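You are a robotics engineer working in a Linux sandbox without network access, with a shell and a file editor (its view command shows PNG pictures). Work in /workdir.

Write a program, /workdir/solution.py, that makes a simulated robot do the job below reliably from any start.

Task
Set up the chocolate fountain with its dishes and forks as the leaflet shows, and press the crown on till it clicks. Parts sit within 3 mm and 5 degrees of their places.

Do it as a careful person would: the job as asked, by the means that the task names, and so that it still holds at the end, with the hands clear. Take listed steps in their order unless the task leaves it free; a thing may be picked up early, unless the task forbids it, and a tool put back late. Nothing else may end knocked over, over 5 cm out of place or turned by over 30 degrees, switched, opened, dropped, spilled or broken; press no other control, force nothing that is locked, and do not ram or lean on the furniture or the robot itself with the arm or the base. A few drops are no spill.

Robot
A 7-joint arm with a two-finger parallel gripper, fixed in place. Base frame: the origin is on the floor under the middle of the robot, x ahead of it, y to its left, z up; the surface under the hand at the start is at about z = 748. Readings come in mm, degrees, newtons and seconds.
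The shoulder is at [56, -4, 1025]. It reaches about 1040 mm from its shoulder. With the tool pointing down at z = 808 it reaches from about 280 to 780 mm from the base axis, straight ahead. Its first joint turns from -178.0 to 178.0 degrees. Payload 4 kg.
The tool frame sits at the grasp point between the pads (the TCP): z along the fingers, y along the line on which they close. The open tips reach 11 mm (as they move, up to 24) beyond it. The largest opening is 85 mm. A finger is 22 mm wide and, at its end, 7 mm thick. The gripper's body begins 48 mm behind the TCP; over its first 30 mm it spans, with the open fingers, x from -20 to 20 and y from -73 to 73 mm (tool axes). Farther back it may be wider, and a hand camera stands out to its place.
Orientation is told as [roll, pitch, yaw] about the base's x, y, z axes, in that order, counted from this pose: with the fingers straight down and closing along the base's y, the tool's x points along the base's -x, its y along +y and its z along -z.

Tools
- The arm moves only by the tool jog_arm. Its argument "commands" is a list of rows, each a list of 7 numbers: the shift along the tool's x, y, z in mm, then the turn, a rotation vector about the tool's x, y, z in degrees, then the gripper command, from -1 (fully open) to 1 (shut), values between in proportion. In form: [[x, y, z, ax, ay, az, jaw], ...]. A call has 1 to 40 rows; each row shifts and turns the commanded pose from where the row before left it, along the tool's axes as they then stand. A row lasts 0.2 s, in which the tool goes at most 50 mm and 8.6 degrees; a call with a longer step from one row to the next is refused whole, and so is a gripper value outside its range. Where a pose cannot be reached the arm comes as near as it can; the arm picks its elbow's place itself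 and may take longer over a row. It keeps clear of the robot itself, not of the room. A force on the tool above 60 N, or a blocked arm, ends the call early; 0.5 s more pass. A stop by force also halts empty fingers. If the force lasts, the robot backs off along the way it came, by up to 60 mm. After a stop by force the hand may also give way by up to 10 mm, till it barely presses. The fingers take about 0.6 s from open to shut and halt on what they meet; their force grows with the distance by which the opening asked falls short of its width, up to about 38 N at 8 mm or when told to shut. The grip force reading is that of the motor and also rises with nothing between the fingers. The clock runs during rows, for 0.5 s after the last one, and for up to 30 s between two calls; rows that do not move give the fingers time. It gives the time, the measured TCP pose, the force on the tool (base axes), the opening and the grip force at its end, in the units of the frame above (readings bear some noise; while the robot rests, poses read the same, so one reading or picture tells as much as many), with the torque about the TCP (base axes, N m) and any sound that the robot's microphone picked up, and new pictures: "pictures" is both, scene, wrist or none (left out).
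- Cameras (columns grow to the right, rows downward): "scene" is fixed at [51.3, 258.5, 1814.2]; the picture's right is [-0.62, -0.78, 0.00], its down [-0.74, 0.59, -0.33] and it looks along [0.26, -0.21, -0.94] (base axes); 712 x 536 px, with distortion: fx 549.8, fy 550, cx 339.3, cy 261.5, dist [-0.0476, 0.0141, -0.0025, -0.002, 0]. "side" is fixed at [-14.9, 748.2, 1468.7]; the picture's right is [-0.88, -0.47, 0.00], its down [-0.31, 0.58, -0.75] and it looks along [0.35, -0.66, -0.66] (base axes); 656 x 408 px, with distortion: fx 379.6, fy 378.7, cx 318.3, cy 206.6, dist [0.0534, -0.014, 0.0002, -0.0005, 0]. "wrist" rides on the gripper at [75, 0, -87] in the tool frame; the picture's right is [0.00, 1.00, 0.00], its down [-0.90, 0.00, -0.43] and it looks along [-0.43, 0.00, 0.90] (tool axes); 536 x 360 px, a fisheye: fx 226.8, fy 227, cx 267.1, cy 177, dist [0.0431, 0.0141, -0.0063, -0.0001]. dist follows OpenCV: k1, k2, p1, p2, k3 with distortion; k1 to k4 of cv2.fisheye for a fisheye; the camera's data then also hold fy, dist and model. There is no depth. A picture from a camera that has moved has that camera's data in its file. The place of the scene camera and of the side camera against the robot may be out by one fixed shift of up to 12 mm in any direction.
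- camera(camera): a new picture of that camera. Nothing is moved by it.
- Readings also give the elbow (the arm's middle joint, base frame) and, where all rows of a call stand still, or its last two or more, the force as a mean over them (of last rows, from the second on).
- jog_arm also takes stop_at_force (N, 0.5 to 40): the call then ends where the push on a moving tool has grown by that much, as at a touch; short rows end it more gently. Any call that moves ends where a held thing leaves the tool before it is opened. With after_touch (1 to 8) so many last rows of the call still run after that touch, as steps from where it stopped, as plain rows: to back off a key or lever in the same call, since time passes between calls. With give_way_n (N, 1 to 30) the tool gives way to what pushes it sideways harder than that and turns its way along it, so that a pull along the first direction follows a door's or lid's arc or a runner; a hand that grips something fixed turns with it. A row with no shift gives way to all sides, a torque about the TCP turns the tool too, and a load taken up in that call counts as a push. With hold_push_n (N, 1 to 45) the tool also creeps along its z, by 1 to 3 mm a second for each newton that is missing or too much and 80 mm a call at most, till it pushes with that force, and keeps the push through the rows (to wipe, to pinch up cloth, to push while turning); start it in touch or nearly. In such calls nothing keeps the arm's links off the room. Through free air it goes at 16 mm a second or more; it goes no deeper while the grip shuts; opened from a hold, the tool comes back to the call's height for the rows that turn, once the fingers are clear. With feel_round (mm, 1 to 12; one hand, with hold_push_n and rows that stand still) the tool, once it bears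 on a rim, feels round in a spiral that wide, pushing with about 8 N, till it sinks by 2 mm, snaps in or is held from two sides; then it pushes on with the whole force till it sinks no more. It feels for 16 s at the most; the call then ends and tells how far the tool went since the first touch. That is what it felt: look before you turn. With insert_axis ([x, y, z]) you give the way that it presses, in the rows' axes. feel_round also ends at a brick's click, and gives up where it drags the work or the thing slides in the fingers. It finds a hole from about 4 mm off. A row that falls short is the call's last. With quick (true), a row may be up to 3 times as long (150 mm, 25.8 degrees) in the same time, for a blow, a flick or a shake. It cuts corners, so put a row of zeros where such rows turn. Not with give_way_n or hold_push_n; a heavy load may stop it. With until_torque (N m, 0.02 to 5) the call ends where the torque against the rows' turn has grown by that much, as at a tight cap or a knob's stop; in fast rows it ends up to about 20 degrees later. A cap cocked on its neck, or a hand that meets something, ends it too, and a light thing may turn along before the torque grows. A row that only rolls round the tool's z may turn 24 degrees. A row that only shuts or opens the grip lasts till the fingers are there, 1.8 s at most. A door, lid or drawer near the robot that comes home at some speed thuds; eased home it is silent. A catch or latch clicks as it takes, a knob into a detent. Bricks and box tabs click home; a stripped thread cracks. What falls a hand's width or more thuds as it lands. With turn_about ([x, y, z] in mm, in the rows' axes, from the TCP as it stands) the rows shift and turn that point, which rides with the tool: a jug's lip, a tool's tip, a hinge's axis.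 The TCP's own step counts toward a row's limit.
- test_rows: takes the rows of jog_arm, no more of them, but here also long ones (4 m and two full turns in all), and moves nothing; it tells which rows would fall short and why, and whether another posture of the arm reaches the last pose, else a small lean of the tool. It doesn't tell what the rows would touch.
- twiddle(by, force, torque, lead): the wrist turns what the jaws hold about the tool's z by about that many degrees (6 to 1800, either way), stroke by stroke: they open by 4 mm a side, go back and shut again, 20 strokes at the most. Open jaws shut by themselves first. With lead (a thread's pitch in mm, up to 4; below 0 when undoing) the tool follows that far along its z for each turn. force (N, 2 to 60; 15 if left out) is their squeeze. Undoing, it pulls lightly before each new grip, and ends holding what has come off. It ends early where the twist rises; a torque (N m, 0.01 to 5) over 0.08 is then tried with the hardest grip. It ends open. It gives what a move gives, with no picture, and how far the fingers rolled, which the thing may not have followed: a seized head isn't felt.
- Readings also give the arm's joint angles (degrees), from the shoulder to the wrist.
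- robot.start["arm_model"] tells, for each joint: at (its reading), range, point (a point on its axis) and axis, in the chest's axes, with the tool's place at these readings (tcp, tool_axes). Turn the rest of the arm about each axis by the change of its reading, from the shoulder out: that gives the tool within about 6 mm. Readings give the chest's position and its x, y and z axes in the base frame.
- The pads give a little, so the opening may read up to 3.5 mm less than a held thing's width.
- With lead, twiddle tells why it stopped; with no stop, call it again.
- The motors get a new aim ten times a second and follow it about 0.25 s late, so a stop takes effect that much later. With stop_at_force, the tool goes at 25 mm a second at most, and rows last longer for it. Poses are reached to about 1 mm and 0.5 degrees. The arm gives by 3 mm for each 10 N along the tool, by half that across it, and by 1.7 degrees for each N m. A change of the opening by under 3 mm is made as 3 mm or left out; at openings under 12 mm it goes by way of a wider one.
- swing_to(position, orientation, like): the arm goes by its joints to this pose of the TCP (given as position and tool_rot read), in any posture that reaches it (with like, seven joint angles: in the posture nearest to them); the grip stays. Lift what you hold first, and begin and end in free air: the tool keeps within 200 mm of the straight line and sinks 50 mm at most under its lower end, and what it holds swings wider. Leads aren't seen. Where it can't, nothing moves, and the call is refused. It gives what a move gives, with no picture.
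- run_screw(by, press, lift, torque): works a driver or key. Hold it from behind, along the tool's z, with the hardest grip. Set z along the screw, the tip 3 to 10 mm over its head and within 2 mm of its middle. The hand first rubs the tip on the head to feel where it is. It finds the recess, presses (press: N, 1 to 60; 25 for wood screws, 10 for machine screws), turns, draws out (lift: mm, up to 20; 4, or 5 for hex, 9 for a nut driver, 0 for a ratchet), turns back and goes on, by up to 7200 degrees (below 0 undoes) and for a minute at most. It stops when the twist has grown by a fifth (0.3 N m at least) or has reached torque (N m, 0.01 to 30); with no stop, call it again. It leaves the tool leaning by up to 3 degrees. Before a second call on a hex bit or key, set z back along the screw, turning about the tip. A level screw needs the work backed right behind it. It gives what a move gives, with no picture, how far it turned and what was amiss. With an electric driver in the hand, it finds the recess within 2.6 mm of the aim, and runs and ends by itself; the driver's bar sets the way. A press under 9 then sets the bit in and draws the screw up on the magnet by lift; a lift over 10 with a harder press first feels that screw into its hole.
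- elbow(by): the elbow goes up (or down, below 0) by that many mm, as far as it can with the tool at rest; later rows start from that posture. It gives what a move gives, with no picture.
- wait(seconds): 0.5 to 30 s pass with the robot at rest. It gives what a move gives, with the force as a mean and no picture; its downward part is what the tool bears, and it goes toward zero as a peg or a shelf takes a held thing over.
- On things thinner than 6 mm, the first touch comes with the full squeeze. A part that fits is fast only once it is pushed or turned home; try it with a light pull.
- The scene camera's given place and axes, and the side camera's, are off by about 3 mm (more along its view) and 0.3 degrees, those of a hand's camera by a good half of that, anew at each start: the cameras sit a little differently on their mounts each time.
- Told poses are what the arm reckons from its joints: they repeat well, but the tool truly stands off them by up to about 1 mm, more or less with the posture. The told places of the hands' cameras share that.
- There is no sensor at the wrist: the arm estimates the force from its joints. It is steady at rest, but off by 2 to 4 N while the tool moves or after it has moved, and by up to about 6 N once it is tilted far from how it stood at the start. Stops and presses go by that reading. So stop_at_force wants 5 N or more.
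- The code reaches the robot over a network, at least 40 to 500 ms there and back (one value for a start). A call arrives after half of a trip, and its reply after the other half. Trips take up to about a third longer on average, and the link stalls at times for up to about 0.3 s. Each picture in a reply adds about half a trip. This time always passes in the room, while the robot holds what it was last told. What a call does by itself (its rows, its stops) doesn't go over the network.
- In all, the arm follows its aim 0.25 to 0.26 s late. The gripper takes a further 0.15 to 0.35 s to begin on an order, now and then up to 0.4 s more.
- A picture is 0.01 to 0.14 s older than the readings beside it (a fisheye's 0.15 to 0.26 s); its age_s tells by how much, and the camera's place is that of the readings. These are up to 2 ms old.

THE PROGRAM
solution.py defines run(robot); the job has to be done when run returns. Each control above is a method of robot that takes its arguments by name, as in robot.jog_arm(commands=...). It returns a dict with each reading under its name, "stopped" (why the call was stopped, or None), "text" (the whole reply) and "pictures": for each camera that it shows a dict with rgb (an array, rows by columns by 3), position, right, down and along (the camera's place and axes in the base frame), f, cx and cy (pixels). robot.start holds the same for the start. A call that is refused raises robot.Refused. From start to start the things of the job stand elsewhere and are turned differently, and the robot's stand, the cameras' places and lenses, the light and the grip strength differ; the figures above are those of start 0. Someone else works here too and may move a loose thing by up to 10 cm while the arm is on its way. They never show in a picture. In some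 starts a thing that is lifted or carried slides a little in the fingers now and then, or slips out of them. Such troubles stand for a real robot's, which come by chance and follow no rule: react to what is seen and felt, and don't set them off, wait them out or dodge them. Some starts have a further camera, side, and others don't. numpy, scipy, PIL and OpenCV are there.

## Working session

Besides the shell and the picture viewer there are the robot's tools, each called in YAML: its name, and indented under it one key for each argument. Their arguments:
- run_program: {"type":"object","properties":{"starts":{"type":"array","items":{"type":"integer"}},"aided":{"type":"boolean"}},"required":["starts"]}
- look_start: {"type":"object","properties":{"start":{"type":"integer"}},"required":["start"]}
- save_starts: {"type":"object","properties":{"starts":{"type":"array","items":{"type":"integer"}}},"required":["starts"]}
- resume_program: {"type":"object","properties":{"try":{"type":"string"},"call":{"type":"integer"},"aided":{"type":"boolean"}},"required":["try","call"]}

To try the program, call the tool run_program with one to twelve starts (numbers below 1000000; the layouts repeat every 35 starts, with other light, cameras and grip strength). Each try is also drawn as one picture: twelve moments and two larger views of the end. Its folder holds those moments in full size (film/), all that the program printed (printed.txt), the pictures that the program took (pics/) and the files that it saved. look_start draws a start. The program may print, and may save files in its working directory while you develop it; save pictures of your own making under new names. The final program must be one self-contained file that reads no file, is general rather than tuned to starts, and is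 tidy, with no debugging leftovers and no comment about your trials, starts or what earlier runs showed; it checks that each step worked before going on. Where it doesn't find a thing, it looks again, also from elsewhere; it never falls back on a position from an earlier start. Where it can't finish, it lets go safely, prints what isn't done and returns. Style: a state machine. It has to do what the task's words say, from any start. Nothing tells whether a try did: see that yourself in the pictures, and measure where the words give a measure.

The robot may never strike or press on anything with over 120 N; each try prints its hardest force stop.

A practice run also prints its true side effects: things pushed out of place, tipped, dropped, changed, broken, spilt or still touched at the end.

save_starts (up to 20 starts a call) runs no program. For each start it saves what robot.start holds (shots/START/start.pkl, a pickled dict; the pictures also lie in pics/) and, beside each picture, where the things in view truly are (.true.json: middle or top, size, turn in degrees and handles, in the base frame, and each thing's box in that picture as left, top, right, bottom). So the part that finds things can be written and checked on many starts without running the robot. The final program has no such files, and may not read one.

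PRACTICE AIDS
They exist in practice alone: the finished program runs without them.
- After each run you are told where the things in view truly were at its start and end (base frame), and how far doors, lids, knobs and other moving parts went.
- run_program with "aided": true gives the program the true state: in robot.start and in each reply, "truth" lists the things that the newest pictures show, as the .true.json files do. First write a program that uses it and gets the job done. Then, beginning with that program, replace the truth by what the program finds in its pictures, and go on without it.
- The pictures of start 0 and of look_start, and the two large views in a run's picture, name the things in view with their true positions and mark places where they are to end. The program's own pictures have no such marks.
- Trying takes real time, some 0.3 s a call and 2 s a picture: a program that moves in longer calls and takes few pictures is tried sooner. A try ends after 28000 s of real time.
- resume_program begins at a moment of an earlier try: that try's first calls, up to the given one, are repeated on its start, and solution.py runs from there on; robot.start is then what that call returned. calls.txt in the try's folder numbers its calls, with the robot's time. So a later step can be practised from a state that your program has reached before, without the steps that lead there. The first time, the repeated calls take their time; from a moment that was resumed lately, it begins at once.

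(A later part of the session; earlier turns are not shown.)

View /workdir/v/m1.jpg

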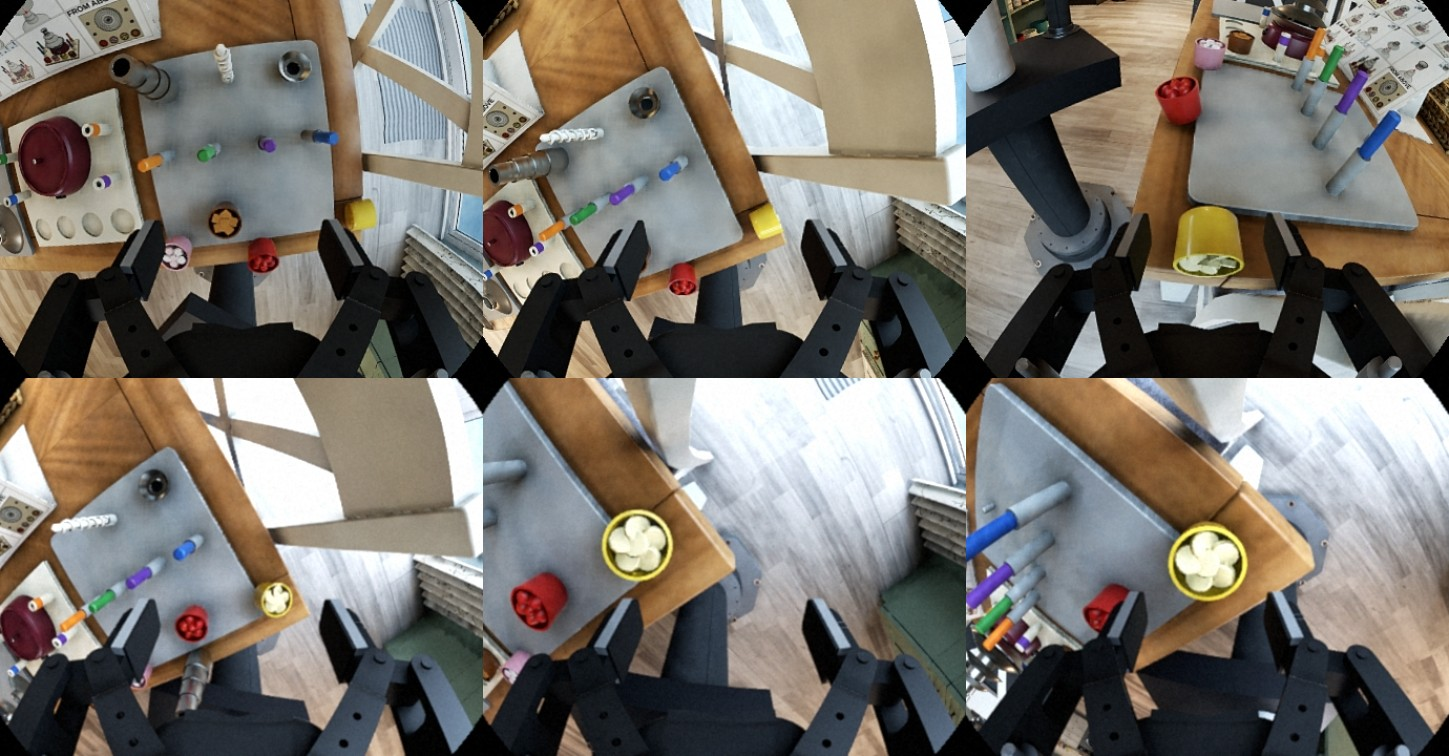

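```bash
cd /workdir && ls && wc -l src/*.py && cat src/p0_head.py src/p1_arm.py
```

```text
__pycache__
dev
mk.sh
mont.py
montage.py
pics
runs
shots
solution.py
src
start0
t10.py
t2.py
t3.py
t4.py
t5.py
t6.py
t7.py
t8.py
t9.py
truth.py
v
  120 src/p0_head.py
  159 src/p1_arm.py
  251 src/p2_shapes.py
  431 src/p3_vision.py
  213 src/p4_plan.py
  444 src/p5_job.py
 1618 total
"""Sets up the chocolate fountain with its dishes and forks, and presses the crown on.

All parts are round, so each is described by a profile and has a pose made of the middle of its
foot and its axis. Poses are found by fitting the profiles to the edges in wrist pictures.
Lengths are in mm, angles in degrees, forces in N, places in the robot's base frame.
"""
import copy
from dataclasses import dataclass, field
from enum import Enum, auto

import cv2
import numpy as np
from scipy.spatial.transform import Rotation

UP = np.array([0.0, 0.0, 1.0])
TABLE_Z = 748.0
MAT_THICKNESS = 12.0


# ---------------------------------------------------------------- geometry

def unit(v):
    return v / (np.linalg.norm(v, axis=-1, keepdims=True) + 1e-12)


def rotation(vector):
    """Rotation matrix of a rotation vector in degrees."""
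    return cv2.Rodrigues(np.radians(np.asarray(vector, float)))[0]


def rotation_vector(matrix):
    return Rotation.from_matrix(matrix).as_rotvec(degrees=True)


def heading(angle):
    return np.array([np.cos(np.radians(angle)), np.sin(np.radians(angle)), 0.0])


def flat_distance(a, b):
    return np.linalg.norm((a - b)[:2])


def azimuth(v):
    return np.degrees(np.arctan2(v[1], v[0]))


def wrapped(angle):
    return (angle + 180.0) % 360.0 - 180.0


def angle_between(a, b):
    return np.degrees(np.arccos(np.clip(np.dot(a, b), -1.0, 1.0)))


def across(axis):
    """Two unit vectors at right angles to the axis and to each other."""
    first = unit(np.cross(axis, [0.0, 1.0, 0.0] if abs(axis[1]) < 0.8 else UP))
    return first, np.cross(axis, first)


@dataclass
class Pose:
    origin: np.ndarray
    turn: np.ndarray = field(default_factory=lambda: np.eye(3))

    @classmethod
    def along(cls, origin, axis):
        return cls(origin, np.column_stack([*across(axis), axis]))

    @property
    def axis(self):
        return self.turn[:, 2]

    @property
    def tilt(self):
        return angle_between(self.axis, UP)

    def world(self, points):
        return self.origin + np.asarray(points, float) @ self.turn.T

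    def local(self, points):
        return (points - self.origin) @ self.turn

    def carrying(self, inner):
        return Pose(self.world(inner.origin), self.turn @ inner.turn)

    def relative(self, outer):
        return Pose(self.local(outer.origin), self.turn.T @ outer.turn)

    def shifted(self, shift):
        return Pose(self.origin + shift, self.turn)

    def at_height(self, z):
        return self.shifted((z - self.origin[2]) * UP)

    def moved(self, twist, pivot):
        """Shifted by twist[:3] and turned about the pivot by twist[3:]."""
        turn = rotation(twist[3:])
        return Pose(pivot + twist[:3] + turn @ (self.origin - pivot), turn @ self.turn)


FLIP = np.diag([1.0, -1.0, -1.0])
TOOL_AT_ZERO = np.diag([-1.0, 1.0, -1.0])
CAMERA_IN_TOOL = np.array([75.0, 0.0, -87.0])


def hand_axes(facing, lean, roll=0.0):
    """Tool axes with the camera on the side `facing` and the fingertips leaning that way."""
    return rotation([0, 0, facing]) @ rotation([roll, 0, 0]) @ rotation([0, -lean, 0]) @ FLIP


def hand_angles(axes):
    facing, roll, lean = Rotation.from_matrix(axes @ FLIP).as_euler("ZXY", degrees=True)
    return np.array([facing, -lean, roll])


def fingertip_reach(opening):
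    """How far the fingertips stand beyond the TCP; they swing forward as they shut."""
    return np.sqrt(57.15 ** 2 - (opening / 2 - 5) ** 2) - 32.1


# ---------------------------------------------------------------- the arm

class Kinematics:
    """Tells which poses the arm reaches with its elbow up, from the robot's own arm model."""

    FREE = [0, 1, 3, 4, 5, 6]

    def __init__(self, start):
        model = start["arm_model"]
        origin, chest = np.array(start["chest position"]), np.array(start["chest axes"]).T
        self.rest = np.array(model["at"])
        self.limits = np.array(model["range"]) + [3.0, -3.0]
        self.limits[3, 0] += 7.0
        self.points = np.array(model["point"]) @ chest.T + origin
        self.axes = unit(np.array(model["axis"]) @ chest.T)
        self.tcp = chest @ model["tcp"] + origin
        self.tool = chest @ np.array(model["tool_axes"]).T
        self.column = self.points[0] * [1, 1, 0]

    def bearing(self, point):
        return azimuth(point - self.column)

    def radius(self, point):
        return flat_distance(point, self.column)

    def twist(self, pose):
        """How far the camera's side of the hand is turned from pointing away from the column."""
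        return wrapped(hand_angles(pose.turn)[0] - self.bearing(pose.origin))

    def forward(self, joints):
        turn, shift, points, axes = np.eye(3), np.zeros(3), [], []
        for point, axis, angle in zip(self.points, self.axes, joints - self.rest):
            points.append(turn @ point + shift)
            axes.append(turn @ axis)
            step = rotation(axis * angle)
            shift, turn = shift + turn @ (point - step @ point), turn @ step
        return turn @ self.tcp + shift, turn @ self.tool, np.array(points), np.array(axes)

    def solve(self, pose):
        """Joint angles for the tool's pose, or None where it is out of reach."""
        joints = np.array([self.bearing(pose.origin), 35, 0, 80, 0, 60, np.clip(self.twist(pose), -160, 160)], float)
        for _ in range(30):
            tcp, tool, points, spins = self.forward(joints)
            error = np.r_[(pose.origin - tcp) / 300, cv2.Rodrigues(pose.turn @ tool.T)[0].ravel()]
            if np.linalg.norm(error) < 2e-3:
                return joints
            jacobian = np.vstack([np.cross(spins, tcp - points).T / 300, spins.T])[:, self.FREE]
            step = np.degrees(np.linalg.solve(jacobian.T @ jacobian + 0.002 * np.eye(6), jacobian.T @ error))
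            joints[self.FREE] += step * min(1.0, 25 / np.abs(step).max())
            joints = np.clip(joints, *self.limits.T)
        return None

    def reaches(self, *poses):
        return all(self.solve(pose) is not None for pose in poses)

    def wrist_bent(self, pose):
        """Whether the arm reaches the pose with its wrist bent enough not to turn over on the way on."""
        joints = self.solve(pose)
        return joints is not None and joints[5] > 18

    def arc(self, start, end):
        """Poses from start to end that go round the arm's column and never wind the wrist up."""
        first, last = (np.array([self.bearing(pose.origin), self.radius(pose.origin), pose.origin[2],
                                 self.twist(pose), *hand_angles(pose.turn)[1:]]) for pose in (start, end))
        count = int(max(np.linalg.norm(end.origin - start.origin) / 30, np.abs(last - first)[3:].max() / 7)) + 1
        return [Pose(self.column + radius * heading(bearing) + z * UP, hand_axes(bearing + twist, lean, roll))
                for bearing, radius, z, twist, lean, roll in np.linspace(first, last, count + 1)[1:]]


class Arm:
    """Moves the tool through poses of the base frame and keeps the newest readings."""

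    def __init__(self, robot):
        self.robot = robot
        self.model = Kinematics(robot.start)
        self.jaw = -1.0
        self.read(robot.start)
        self.aim = self.pose

    def read(self, reply):
        self.reply = reply
        turn = Rotation.from_euler("xyz", reply["tool_rot"], degrees=True).as_matrix() @ TOOL_AT_ZERO
        self.pose = Pose(np.array(reply["position"], float), turn)
        self.opening = reply["opening"]

    def jog(self, rows, **options):
        self.read(self.robot.jog_arm(commands=[[*row, self.jaw] for row in rows], pictures="none", **options))

    def stay(self, rows, **options):
        self.jog([[0] * 6] * rows, **options)

    def is_at(self, pose):
        return (np.linalg.norm(self.pose.origin - pose.origin) < 5
                and np.linalg.norm(rotation_vector(self.pose.turn.T @ pose.turn)) < 3)

    def follow(self, poses, step=40.0, **options):
        """Goes through the poses at `step` mm a row; tells whether it got to the last one."""
        rows, stations = [], []
        for pose in poses:
            shift, turn = pose.origin - self.aim.origin, rotation_vector(self.aim.turn.T @ pose.turn)
            count = int(max(np.linalg.norm(shift) / step, np.linalg.norm(turn) / 8)) + 1
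            for i in range(count):
                local = (self.aim.turn @ rotation(turn * i / count)).T @ shift / count
                rows.append([*local.tolist(), *(turn / count).tolist()])
                stations.append(Pose(self.aim.origin + shift * (i + 1) / count,
                                     self.aim.turn @ rotation(turn * (i + 1) / count)))
            self.aim = pose
        if not options:
            rows.append([0] * 6)
            stations.append(self.aim)
        for first in range(0, len(rows), 40):
            self.jog(rows[first:first + 40], **options)
            if self.reply["stopped"] or not self.is_at(stations[first:first + 40][-1]):
                self.aim = self.pose
                return False
        return True

    def move(self, pose, **options):
        return self.follow([pose], **options)

    def feel_to(self, pose, force=8):
        """Goes slowly to the pose, or as far as a first touch."""
        return self.move(pose, step=5, stop_at_force=force)

    def settle(self, pose):
        """Corrects the aim until the measured pose is the wanted one."""
        for _ in range(4):
            error = rotation_vector(self.aim.turn.T @ self.pose.turn)
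            self.aim = Pose((self.aim.origin + self.pose.origin) / 2, self.aim.turn @ rotation(error / 2))
            if not self.move(pose, step=15):
                return False
            if flat_distance(self.pose.origin, pose.origin) < 0.5:
                break
        return True

    def grip(self, opening):
        self.jaw = float(np.clip(1 - 2 * opening / 85, -1, 1))
        self.stay(4)

    def lift_elbow(self):
        """Takes the elbow back to its highest place, from which it drifts in long moves."""
        if abs(self.reply["joint angles"][2]) > 20:
            self.read(self.robot.elbow(by=150))

    def swing(self, pose):
        """Goes to the pose by the joints, which also puts the elbow back in its usual place."""
        joints = self.model.solve(pose)
        if joints is None:
            return False
        angles = Rotation.from_matrix(pose.turn @ TOOL_AT_ZERO).as_euler("xyz", degrees=True)
        try:
            self.read(self.robot.swing_to(position=pose.origin.tolist(), orientation=angles.tolist(),
                                          like=joints.tolist()))
        except self.robot.Refused:
            return False
        self.aim = self.pose
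        return not self.reply["stopped"] and self.is_at(pose)
```

```bash
cd /workdir && cat src/p2_shapes.py
```

```text
# ---------------------------------------------------------------- what the things look like

def circle(radius, z, count):
    angles = (np.arange(count) + 0.5) * 2 * np.pi / count
    cos, sin = np.cos(angles), np.sin(angles)
    return np.column_stack([radius * cos, radius * sin, np.full(count, z)]), np.column_stack([-sin, cos, 0 * cos])


class RoundShape:
    """A solid of revolution.

    profile: (radius, height, edge, side) round its section; `edge` tells how plainly that corner
    shows as a ring, `side` how plainly the wall from there to the next corner shows in outline.
    """

    MARGIN = 50

    def __init__(self, profile):
        self.profile = np.array(profile, float)
        radii, heights = self.profile[:, 0], self.profile[:, 1]
        self.radius, self.height = radii.max(), heights.max()
        self.middle = np.array([0, 0, (heights.min() + self.height) / 2])
        rise = np.diff(heights)
        rise[np.abs(rise) < 0.01] = 0.01
        self.slope = np.diff(radii) / rise
        self.offset = radii[:-1] - self.slope * heights[:-1]
        self.low = np.minimum(heights[:-1], heights[:-1] + rise)
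        self.high = np.maximum(heights[:-1], heights[:-1] + rise)
        self.hull = np.vstack([circle(radius, z, 16)[0] for radius, z in self.profile[:, :2]])
        section = np.ones((2 * int(self.height + 2 * self.MARGIN), 2 * int(self.radius + self.MARGIN)), np.uint8)
        cv2.fillPoly(section, [np.rint(2 * (self.profile[:, :2] + [0, self.MARGIN])).astype(np.int32)], 0)
        self.distances = cv2.distanceTransform(section, cv2.DIST_L2, 5) / 2
        self.thinning = 2 if self.radius > 15 else 1
        self.rings = []
        for radius, z, edge, _ in self.profile[self.profile[:, 2] > 0]:
            count = int(np.clip(1.6 * radius, 16, 56))
            self.rings.append((*circle(radius, z, count), np.full(count, edge * 2 * np.pi * radius / count)))

    def distance(self, points):
        """How near the points come to the solid, up to about MARGIN."""
        cells = np.column_stack([points[:, 2] + self.MARGIN, np.hypot(points[:, 0], points[:, 1])])
        rows, columns = np.clip(np.rint(2 * cells).astype(int), 0, np.array(self.distances.shape) - 1).T
        return self.distances[rows, columns].min()

    def skin(self, index):
        """Points and outward normals on the surface between a corner and the next."""
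        (r1, z1), (r2, z2) = self.profile[index:index + 2, :2]
        shares = (0.5,) if np.hypot(r2 - r1, z2 - z1) < 8 else (0.3, 0.65)
        points = np.vstack([circle(r1 + share * (r2 - r1), z1 + share * (z2 - z1), 12)[0] for share in shares])
        return points, unit((z2 - z1) * unit(points * [1, 1, 0]) - (r2 - r1) * UP)

    def resting(self, place, support, tilt, direction):
        """The pose with its middle over the place and its lowest point on the support."""
        pose = Pose.along(np.zeros(3), rotation(tilt * heading(direction + 90)) @ UP)
        x, y, _ = place - pose.world(self.middle)
        return Pose(np.array([x, y, support - pose.world(self.hull)[:, 2].min()]), pose.turn)

    def hides(self, points, eye):
        """Which of the points the solid covers, seen from the eye."""
        ray = unit(eye - points)
        z, dz = points[:, 2:], ray[:, 2:]
        radius, growth = self.offset + self.slope * z, self.slope * dz
        a = (ray[:, :2] ** 2).sum(1)[:, None] - growth ** 2 + 1e-12
        b = (points * ray)[:, :2].sum(1)[:, None] - radius * growth
        c = (points[:, :2] ** 2).sum(1)[:, None] - radius ** 2
        root = b * b - a * c
        hidden = np.zeros(len(points), bool)
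        for sign in (-1, 1):
            distance = (sign * np.sqrt(np.maximum(root, 0)) - b) / a
            level = z + distance * dz
            hidden |= ((root > 0) & (distance > 1.5) & (level >= self.low) & (level <= self.high)).any(1)
        return hidden

    def contours(self, eye):
        """Points, directions and weights of the edges that show from the eye."""
        pieces = list(self.rings)
        for (r1, z1, _, side), (r2, z2, _, _) in zip(self.profile[:-1], self.profile[1:]):
            if not side:
                continue
            cosine = (r1 + (r2 - r1) / (z2 - z1) * (eye[2] - z1)) / (np.hypot(*eye[:2]) + 1e-9)
            if abs(cosine) >= 1:
                continue
            length = np.hypot(r2 - r1, z2 - z1)
            count = int(length / 4) + 1
            for sign in (-1, 1):
                outward = heading(azimuth(eye) + sign * np.degrees(np.arccos(cosine)))
                first, line = (r1 + 0.02) * outward + z1 * UP, (r2 - r1) * outward + (z2 - z1) * UP
                points = first + np.outer((np.arange(count) + 0.5) / count, line)
                pieces.append((points, np.tile(unit(line), (count, 1)), np.full(count, side * length / count)))
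        points, directions, weights = (np.concatenate(column) for column in zip(*pieces))
        shown = ~self.hides(points, eye)
        return points[shown], directions[shown], weights[shown]


def tier_shape(rim, bore, collar, top):
    neck = top - 14
    return RoundShape([(rim, 0.8, 1, 0.5), (0.72 * rim, 0.55 * neck, 0, 0.5), (collar, neck, 0, 0.5),
                       (collar, top, 0.7, 0), (bore, top, 1.5, 0), (bore, neck - 2.5, 0.4, 0), (rim - 2, 0, 0, 0)])


BASIN = RoundShape([(5, 3.5, 1.5, 0), (5, 0, 0, 0), (49, 0, 0, 0.7), (69.4, 30, 1, 0), (46.8, 3.5, 0.4, 0),
                    (26, 3.5, 0, 0), (26, 21, 0.7, 0), (20.9, 20, 1, 0), (20.9, 3.5, 0, 0), (5, 3.5, 0, 0)])
AUGER = RoundShape([(0, 0, 0, 0), (7.8, 0, 1, 1), (7.8, 118, 0, 0), (4, 118, 0, 1), (4, 130, 1, 0), (0, 130, 0, 0)])
TOWER = RoundShape([(8.5, 0, 0.5, 0), (20.5, 0, 1, 1), (20.5, 47, 0.7, 0), (17.8, 47, 0, 1), (17.8, 77, 0.6, 0),
                    (15.3, 77, 0, 1), (15.3, 107, 0.7, 0), (12.8, 107, 0, 1), (12.8, 137, 1, 0),
                    (8.5, 137, 1.5, 0), (8.5, 0, 0, 0)])
LARGE_TIER = tier_shape(60, 18.1, 22.2, 33)
MIDDLE_TIER = tier_shape(49, 15.6, 19.6, 29.6)
SMALL_TIER = tier_shape(38, 13.1, 17.0, 26.5)
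CROWN = RoundShape([(13, 0, 0, 0), (17, 0, 0.7, 1), (17, 13, 0, 1), (21, 24, 1, 0), (15, 13, 0.6, 0),
                    (8.5, 13, 1.5, 0), (8.5, 9, 0, 0), (13, 9, 0, 0), (13, 0, 0, 0)])
DISH = RoundShape([(0, 0, 0, 0), (21.7, 0, 0.7, 1), (24.2, 37, 1, 0), (21.1, 37, 1, 0), (21, 34, 0, 0), (0, 39, 0, 0)])
FORK = RoundShape([(1.5, 0, 0, 0), (1.5, 54, 0, 0), (6.4, 54, 1, 1), (6.4, 101, 1, 0), (0, 102, 0, 0)])
FORK_STAND = RoundShape([(0, -3, 0, 0), (8.5, -3, 0, 0), (8.5, 54, 0, 0), (0, 54, 0, 0)])


class TrayShape:
    """The fountain's base with its tray; the origin is on the table under the fountain's axis."""

    TOP = 16.0
    CORNERS = np.array([(82, 130, TOP), (-162, 130, TOP), (-162, -130, TOP), (82, -130, TOP)])
    HOLDERS = {"green": (22, 108), "blue": (-52, 108), "orange": (22, -108), "purple": (-52, -108)}
    RECESSES = {"strawberry": (-126, 96), "marshmallow": (-126, 32), "banana": (-126, -32), "fudge": (-126, -96)}
    DRUM = RoundShape([(0, TOP, 0, 0), (67.6, TOP, 1, 0), (56, 60, 0, 0), (52.3, 60, 0.4, 0), (52.3, 56, 0, 0),
                       (4, 56, 0, 0), (4, 76, 0, 0), (0, 76, 0, 0)])
    HOLDER = RoundShape([(8.8, TOP, 0, 0), (8.8, 52.5, 1.5, 0), (8.8, 71, 1.5, 0), (4, 70.5, 2, 0), (4, TOP, 0, 0)])
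    RECESS = RoundShape([(22.5, TOP, 0.7, 0), (22.5, 8, 0, 0)])
    middle = np.array([-40, 0, 40.0])
    thinning = 5

    def __init__(self):
        self.members = [(self.DRUM, np.zeros(3))]
        self.members += [(self.HOLDER, np.array([x, y, 0.0])) for x, y in self.HOLDERS.values()]
        self.members += [(self.RECESS, np.array([x, y, 0.0])) for x, y in self.RECESSES.values()]

    def contours(self, eye):
        pieces = []
        for shape, place in self.members:
            points, directions, weights = shape.contours(eye - place)
            pieces.append((points + place, directions, weights))
        for first, last in zip(self.CORNERS, np.roll(self.CORNERS, 1, 0)):
            points = np.linspace(first, last, 26)[1:-1]
            pieces.append((points, np.tile(unit(last - first), (24, 1)), np.full(24, 4.0)))
        points, directions, weights = (np.concatenate(column) for column in zip(*pieces))
        shown = ~self.DRUM.hides(points, eye)
        return points[shown], directions[shown], weights[shown]


TRAY = TrayShape()


def hand_blocks(opening):
    """The fingers, their links and the palm as blocks: eight corners each, in the tool frame."""
    half, tip = opening / 2, fingertip_reach(opening)
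    sections = [(11, [(half, tip), (half + 7.5, tip), (half + 7.5, tip - 38), (half, tip - 38)]),
                (13.5, [(half + 7, tip - 20), (half + 26, tip - 48), (half + 24, tip - 58), (half + 2, tip - 44)]),
                (19.5, [(half + 3, tip - 42), (half + 14, tip - 42), (20, -84), (6, -78)]),
                (10, [(half + 18, tip - 46), (half + 31, tip - 48), (half / 3 + 60, -88), (half / 3 + 46, -88)]),
                (30, [(0, -59), (38, -63), (42, -110), (0, -110)])]
    return np.array([[(x, side * y, z) for x in (-depth, depth) for y, z in section]
                     for depth, section in sections for side in (-1, 1)])


def hand_points(opening):
    """Points all over the hand, the wrist and the camera, in the tool frame."""
    camera = np.array([(x, y, z) for y in (-23, 23) for x, z in ((55, -66), (100, -72), (100, -120), (55, -120))])
    points = [circle(46, z, 24)[0] for z in range(-110, -260, -14)]
    for block in [*hand_blocks(opening), camera]:
        near, far = block[:4], block[4:]
        rim = [np.linspace(a, b, int(np.linalg.norm(a - b) / 9) + 2) for a, b in zip(near, np.roll(near, 1, 0))]
        points += [np.vstack(rim) + share * (far[0] - near[0]) for share in (0, 0.25, 0.5, 0.75, 1)]
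    return np.vstack(points)


# ---------------------------------------------------------------- the parts

@dataclass(frozen=True)
class Tint:
    """A range of colours: hue in degrees, saturation and brightness from 0 to 1."""
    hue: float
    hue_spread: float
    saturation: tuple
    brightness: tuple = (0.1, 1.0)

    def likeness(self, hsv):
        def within(value, low, high, margin):
            return np.clip(1 + np.minimum(value - low, high - value) / margin, 0, 1)

        return (within(wrapped(hsv[..., 0] - self.hue), -self.hue_spread, self.hue_spread, 0.5 * self.hue_spread)
                * within(hsv[..., 1], *self.saturation, 0.08) * within(hsv[..., 2], *self.brightness, 0.1))


@dataclass(eq=False)
class Part:
    name: str
    shape: RoundShape
    tints: dict                # colour of the surface that begins at each of these profile corners
    seat: tuple                # where its foot ends, in the tray's frame
    entry: float               # height of its foot when it starts onto its seat
    grip_band: tuple           # the pads stay above the first height and bear round the second
    grip_width: float
    leans: tuple               # the hand's lean against its axis: best, least, most
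    resting_tilt: float = 0.0  # how it leans when it lies over a mat's edge
    stands_free: bool = True
    centred_on: str = None

    def __post_init__(self):
        self.patches = [(tint, *self.shape.skin(index)) for index, tint in self.tints.items()]

    @property
    def in_fountain(self):
        return self.seat[:2] == (0, 0)

    @property
    def seat_tolerance(self):
        """How far above its seat a touch still means that the part is home."""
        return 3.0 if self.shape is BASIN else min((self.entry - self.seat[2]) / 2, 6.0)

    def hold(self, lean):
        """Its pose in the tool frame when it is gripped with the hand at this lean."""
        x = -np.clip(lean / 6, -6, 6)
        height = self.grip_band[0] + (11 - abs(x)) * abs(np.sin(np.radians(lean)))
        turn = hand_axes(0, lean).T
        return Pose(np.array([x, 0, fingertip_reach(self.grip_width)]) - height * turn[:, 2], turn)


STEEL = Tint(0, 180, (0, 0.4), (0, 1))
DISH_TINTS = {"fudge": (Tint(24, 9, (0.3, 1)), Tint(33, 7, (0.45, 0.88), (0.25, 1))),
              "banana": (Tint(52, 14, (0.3, 1)), Tint(58, 22, (0.08, 0.4), (0.5, 1))),
              "marshmallow": (Tint(-25, 35, (0.1, 0.45), (0.3, 1)), Tint(0, 180, (0, 0.14), (0.5, 1))),
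              "strawberry": (Tint(0, 11, (0.4, 1)), Tint(1, 9, (0.65, 1)))}
FORK_TINTS = {"green": Tint(124, 28, (0.28, 1)), "blue": Tint(218, 13, (0.4, 1)),
              "orange": Tint(28, 13, (0.5, 1), (0.45, 1)), "purple": Tint(276, 30, (0.28, 1))}

PARTS = [
    Part("basin", BASIN, {3: STEEL}, (0, 0, 56), 78, (6, 15), 52, (30, 15, 40)),
    Part("auger", AUGER, {1: Tint(0, 180, (0, 0.25), (0.4, 1))}, (0, 0, 60), 80, (96, 110), 15, (10, -10, 65),
         stands_free=False),
    Part("tower", TOWER, {3: STEEL, 7: STEEL}, (0, 0, 60), 192, (110, 124), 25.3, (15, -10, 35), centred_on="basin"),
    Part("large tier", LARGE_TIER, {0: STEEL}, (0, 0, 90), 198, (20.5, 28), 44.5, (35, 35, 45), 9, centred_on="tower"),
    Part("middle tier", MIDDLE_TIER, {0: STEEL}, (0, 0, 123), 198, (17.5, 25), 39, (25, 15, 45), 9, centred_on="tower"),
    Part("small tier", SMALL_TIER, {0: STEEL}, (0, 0, 156), 198, (14.5, 22), 33.8, (25, 5, 45), 9, centred_on="tower"),
    Part("crown", CROWN, {3: STEEL}, (0, 0, 189), 198, (5, 23), 39, (10, -30, 40), 23, centred_on="tower"),
    *(Part(f"{food} dish", DISH, {1: wall, 2: wall, 4: filling}, (*TRAY.RECESSES[food], 8), 17, (16, 35), 48,
           (5, -35, 35), 22) for food, (wall, filling) in DISH_TINTS.items()),
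    *(Part(f"{colour} fork", FORK, {2: tint}, (*TRAY.HOLDERS[colour], 16), 71, (70, 86), 12.8, (5, -10, 65),
           stands_free=False) for colour, tint in FORK_TINTS.items()),
]
PART_NAMED = {part.name: part for part in PARTS}
```

```bash
cd /workdir && cat src/p4_plan.py
```

```text
# ---------------------------------------------------------------- what is where

class Table:
    """What is known of the things on the table."""

    def __init__(self):
        self.tray = None
        self.loose = {}    # part: its pose where it was last seen
        self.placed = {}   # part: its pose in the tray's frame
        self.stands = {}   # fork: the pose of the tube that it came in
        self.spots = {}    # part: a flat place where it was seen standing

    def note(self, part, pose):
        self.loose[part] = pose
        if pose.tilt < 1 and not self.over_tray(pose.origin, part.shape.radius):
            if part.shape is FORK:
                self.stands[part] = pose
            elif part.stands_free:
                self.spots.setdefault(part, pose.origin)

    def over_tray(self, point, margin=0.0):
        x, y, _ = self.tray.local(point)
        low, high = TRAY.CORNERS.min(0) - margin, TRAY.CORNERS.max(0) + margin
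        return low[0] < x < high[0] and low[1] < y < high[1]

    def seat(self, part):
        """Where the part is to end; a part that goes onto another is centred on that one."""
        place = np.array(part.seat, float)
        carrier = PART_NAMED.get(part.centred_on)
        if carrier in self.placed:
            place[:2] = self.placed[carrier].world([0, 0, carrier.shape.height])[:2]
        return Pose(self.tray.world(place))

    def assembled(self, without=None):
        return [(part.shape, self.tray.carrying(pose)) for part, pose in self.placed.items() if part is not without]

    def solids(self, without=None):
        if self.tray is None:
            return []
        return ([(shape, self.tray.carrying(Pose(place))) for shape, place in TRAY.members if shape is not TRAY.RECESS]
                + self.assembled(without) + [(FORK_STAND, pose) for pose in self.stands.values()]
                + [(part.shape, pose) for part, pose in self.loose.items() if part is not without])

    def clearance(self, points, without=None):
        """How near the points come to any known thing."""
        low, high, nearest = points.min(0), points.max(0), float(RoundShape.MARGIN)
        for shape, pose in self.solids(without):
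            middle = pose.world(shape.middle)
            if np.linalg.norm(middle - np.clip(middle, low, high)) < np.hypot(shape.radius, shape.height / 2) + nearest:
                nearest = min(nearest, shape.distance(pose.local(points)))
        return nearest

    def possible(self, part, pose):
        """Whether the part could be lying there: on something, and not inside another thing."""
        lowest = pose.world(part.shape.hull)[:, 2].min() - TABLE_Z
        middle = pose.world(part.shape.middle)
        if not -6 < lowest < (205 if self.over_tray(middle) else 22):
            return False
        for shape, other in self.solids(part):
            if shape is FORK_STAND or other.tilt > 45 or pose.tilt > 45 or lowest > 30:
                continue
            if flat_distance(middle, other.world(shape.middle)) < 0.65 * (shape.radius + part.shape.radius):
                return False
        return True


# ---------------------------------------------------------------- planning

@dataclass
class Plan:
    """How a part is taken, and whether it then goes to its seat or is first set down upright at a spot."""
    lean: float
    spin: float
    opening: float
    spot: np.ndarray = None


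def tool_for(pose, spin, hold):
    """The tool's pose when the held part is in `pose`, with the hand turned by `spin` about the part's axis."""
    turn = pose.turn @ rotation([0, 0, spin]) @ hold.turn.T
    return Pose(pose.origin - turn @ hold.origin, turn)


def way_up(tool):
    """Upward, but along the pads' faces."""
    closing = tool.turn[:, 1]
    return unit(UP - closing * closing[2])


class Planner:
    """Chooses poses of the hand that the arm reaches and that keep clear of the things."""

    SPINS = np.arange(-180, 180, 7.5)

    def __init__(self, model, table):
        self.model, self.table = model, table

    def awkwardness(self, tool):
        _, lean, roll = hand_angles(tool.turn)
        twist = self.model.twist(tool)
        if abs(twist) > 150 or abs(roll) > 35 or abs(lean) > 68:
            return np.inf
        return (twist / 70) ** 2 + (roll / 20) ** 2 + (max(abs(lean) - 35, 0) / 15) ** 2

    def tightness(self, part, tool, opening, floor, rise):
        """The cost of going down to the tool's pose with the fingers at this opening, and up again."""
        up = way_up(tool)
        opened, shut = (tool.world(hand_points(width)) for width in (opening, part.grip_width))
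        if min(opened[:, 2].min(), shut[:, 2].min()) < floor + 0.5:
            return np.inf
        room = self.table.clearance(np.vstack([shut] + [opened + up * step for step in (0, 12, 25, 45, 70, 100)]), part)
        if room < 1.5 or not self.model.reaches(tool, tool.shifted(up * rise)):
            return np.inf
        return (max(14 - room, 0) / 5) ** 2

    @staticmethod
    def cheapest(options, extra_cost):
        """The (cost, option) that is cheapest once its extra cost, which is slow to reckon, is added."""
        best = (np.inf, None)
        for cost, option in sorted(options, key=lambda item: item[0]):
            if cost >= best[0]:
                break
            best = min(best, (cost + extra_cost(option), option), key=lambda item: item[0])
        return best

    def release_opening(self, part):
        return part.grip_width + 10

    def placing(self, part, hold, spot=None):
        """The cost of putting the part, so held, on its seat or on the spot, and the hand's spin for it."""
        target = self.table.seat(part) if spot is None else Pose(spot)
        floor = TABLE_Z + TRAY.TOP if spot is None else spot[2]
        rise = max(part.entry - part.seat[2] + 20, 70) if spot is None else 70
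        return self.cheapest(
            [(self.awkwardness(tool_for(target, spin, hold)), spin) for spin in self.SPINS],
            lambda spin: self.tightness(part, tool_for(target, spin, hold), self.release_opening(part), floor, rise))

    def free_spots(self, part):
        ring = circle(part.shape.radius, 15, 24)[0]
        return [spot for owner, spot in self.table.spots.items()
                if owner.shape.radius >= part.shape.radius
                and self.table.clearance(np.vstack([spot + share * ring for share in (0.3, 0.7, 1)]), part) > 12]

    def delivery(self, part, lean):
        """The cost of going on with the part held at this lean, and the spot where it is set down, if any."""
        best, least, most = part.leans
        hold, ways = part.hold(lean), [(np.inf, None)]
        if least <= lean <= most:
            ways.append((((lean - best) / 15) ** 2 + self.placing(part, hold)[0], None))
        if part.stands_free and self.table.loose[part].tilt > 1 and ways[-1][0] > 12:
            ways += [(12 + self.placing(part, hold, spot)[0], spot) for spot in self.free_spots(part)]
        return min(ways, key=lambda way: way[0])

    def taking(self, part, avoided):
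        """The best plan for the part where it lies, unlike those to be avoided; None if there is none."""
        pose, deliveries, options = self.table.loose[part], {}, []
        floor = pose.world(part.shape.hull)[:, 2].min() - 0.5
        for lean in range(-65, 66, 5):
            for spin in self.SPINS:
                cost = self.awkwardness(tool_for(pose, spin, part.hold(lean))) + min(((lean - part.leans[0]) / 15) ** 2, 12)
                cost += sum(3 for plan in avoided if abs(wrapped(plan.spin - spin)) < 20)
                options += [(cost + (8 - margin) / 3, Plan(lean, spin, min(part.grip_width + 2 * margin, 85)))
                            for margin in (8, 4.5)]

        def extra_cost(plan):
            if plan.lean not in deliveries:
                deliveries[plan.lean] = self.delivery(part, plan.lean)
            cost, plan.spot = deliveries[plan.lean]
            if cost == np.inf:
                return cost
            tool = tool_for(pose, plan.spin, part.hold(plan.lean))
            cost -= min(((plan.lean - part.leans[0]) / 15) ** 2, 12)
            return cost + self.tightness(part, tool, plan.opening, floor, 110)

        return self.cheapest(options, extra_cost)[1]

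    def viewpoint(self, target, distance, side=0.0, twist=0.0, lean=15.0):
        """A tool pose that has the target near the picture's middle, `side` degrees to its right."""
        hand = hand_points(85)
        sight = unit(np.array([-0.36, np.tan(np.radians(side)), 0.93]))
        for farther in range(0, 200, 20):
            for change in (0, -10, 10, -20, 20, -35, 30):
                turn = hand_axes(self.model.bearing(target) + twist, lean + change)
                tool = Pose(target - turn @ ((distance + farther) * sight + CAMERA_IN_TOOL), turn)
                points = tool.world(hand)
                if points[:, 2].min() > TABLE_Z + 75 and self.table.clearance(points) > 22 and self.model.wrist_bent(tool):
                    return tool
        return None

    def raised(self, pose, height):
        """The pose taken up to the height, and toward the middle of the arm's reach if need be."""
        if height <= pose.origin[2]:
            return pose
        inward = np.sign(500 - self.model.radius(pose.origin)) * heading(self.model.bearing(pose.origin))
        choices = (pose.at_height(height).shifted(step * inward) for step in range(0, 200, 15))
        return next((choice for choice in choices if self.model.reaches(choice)), pose.at_height(height))

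    def route(self, start, end, points, lowest, easy):
        """The way up and round the column, and the way down to the end.

        The points (tool frame) go clear of things and above `lowest`; an easy way also keeps the wrist bent.
        """
        for height in min(start.origin[2], end.origin[2]) + np.arange(0, 330, 15):
            first, last = self.raised(start, height), self.raised(end, height)
            arc = [first, *self.model.arc(first, last)]
            swept = np.vstack([pose.world(points) for pose in arc])
            if swept[:, 2].min() < lowest or self.table.clearance(swept) < 18:
                continue
            if not easy or height > TABLE_Z + 300 or all(self.model.wrist_bent(pose) for pose in arc[::2]):
                break
        up, down = ([self.raised(pose, level) for level in np.arange(pose.origin[2], height, 39)] for pose in (start, end))
        return up[1:] + arc, down[::-1]
```

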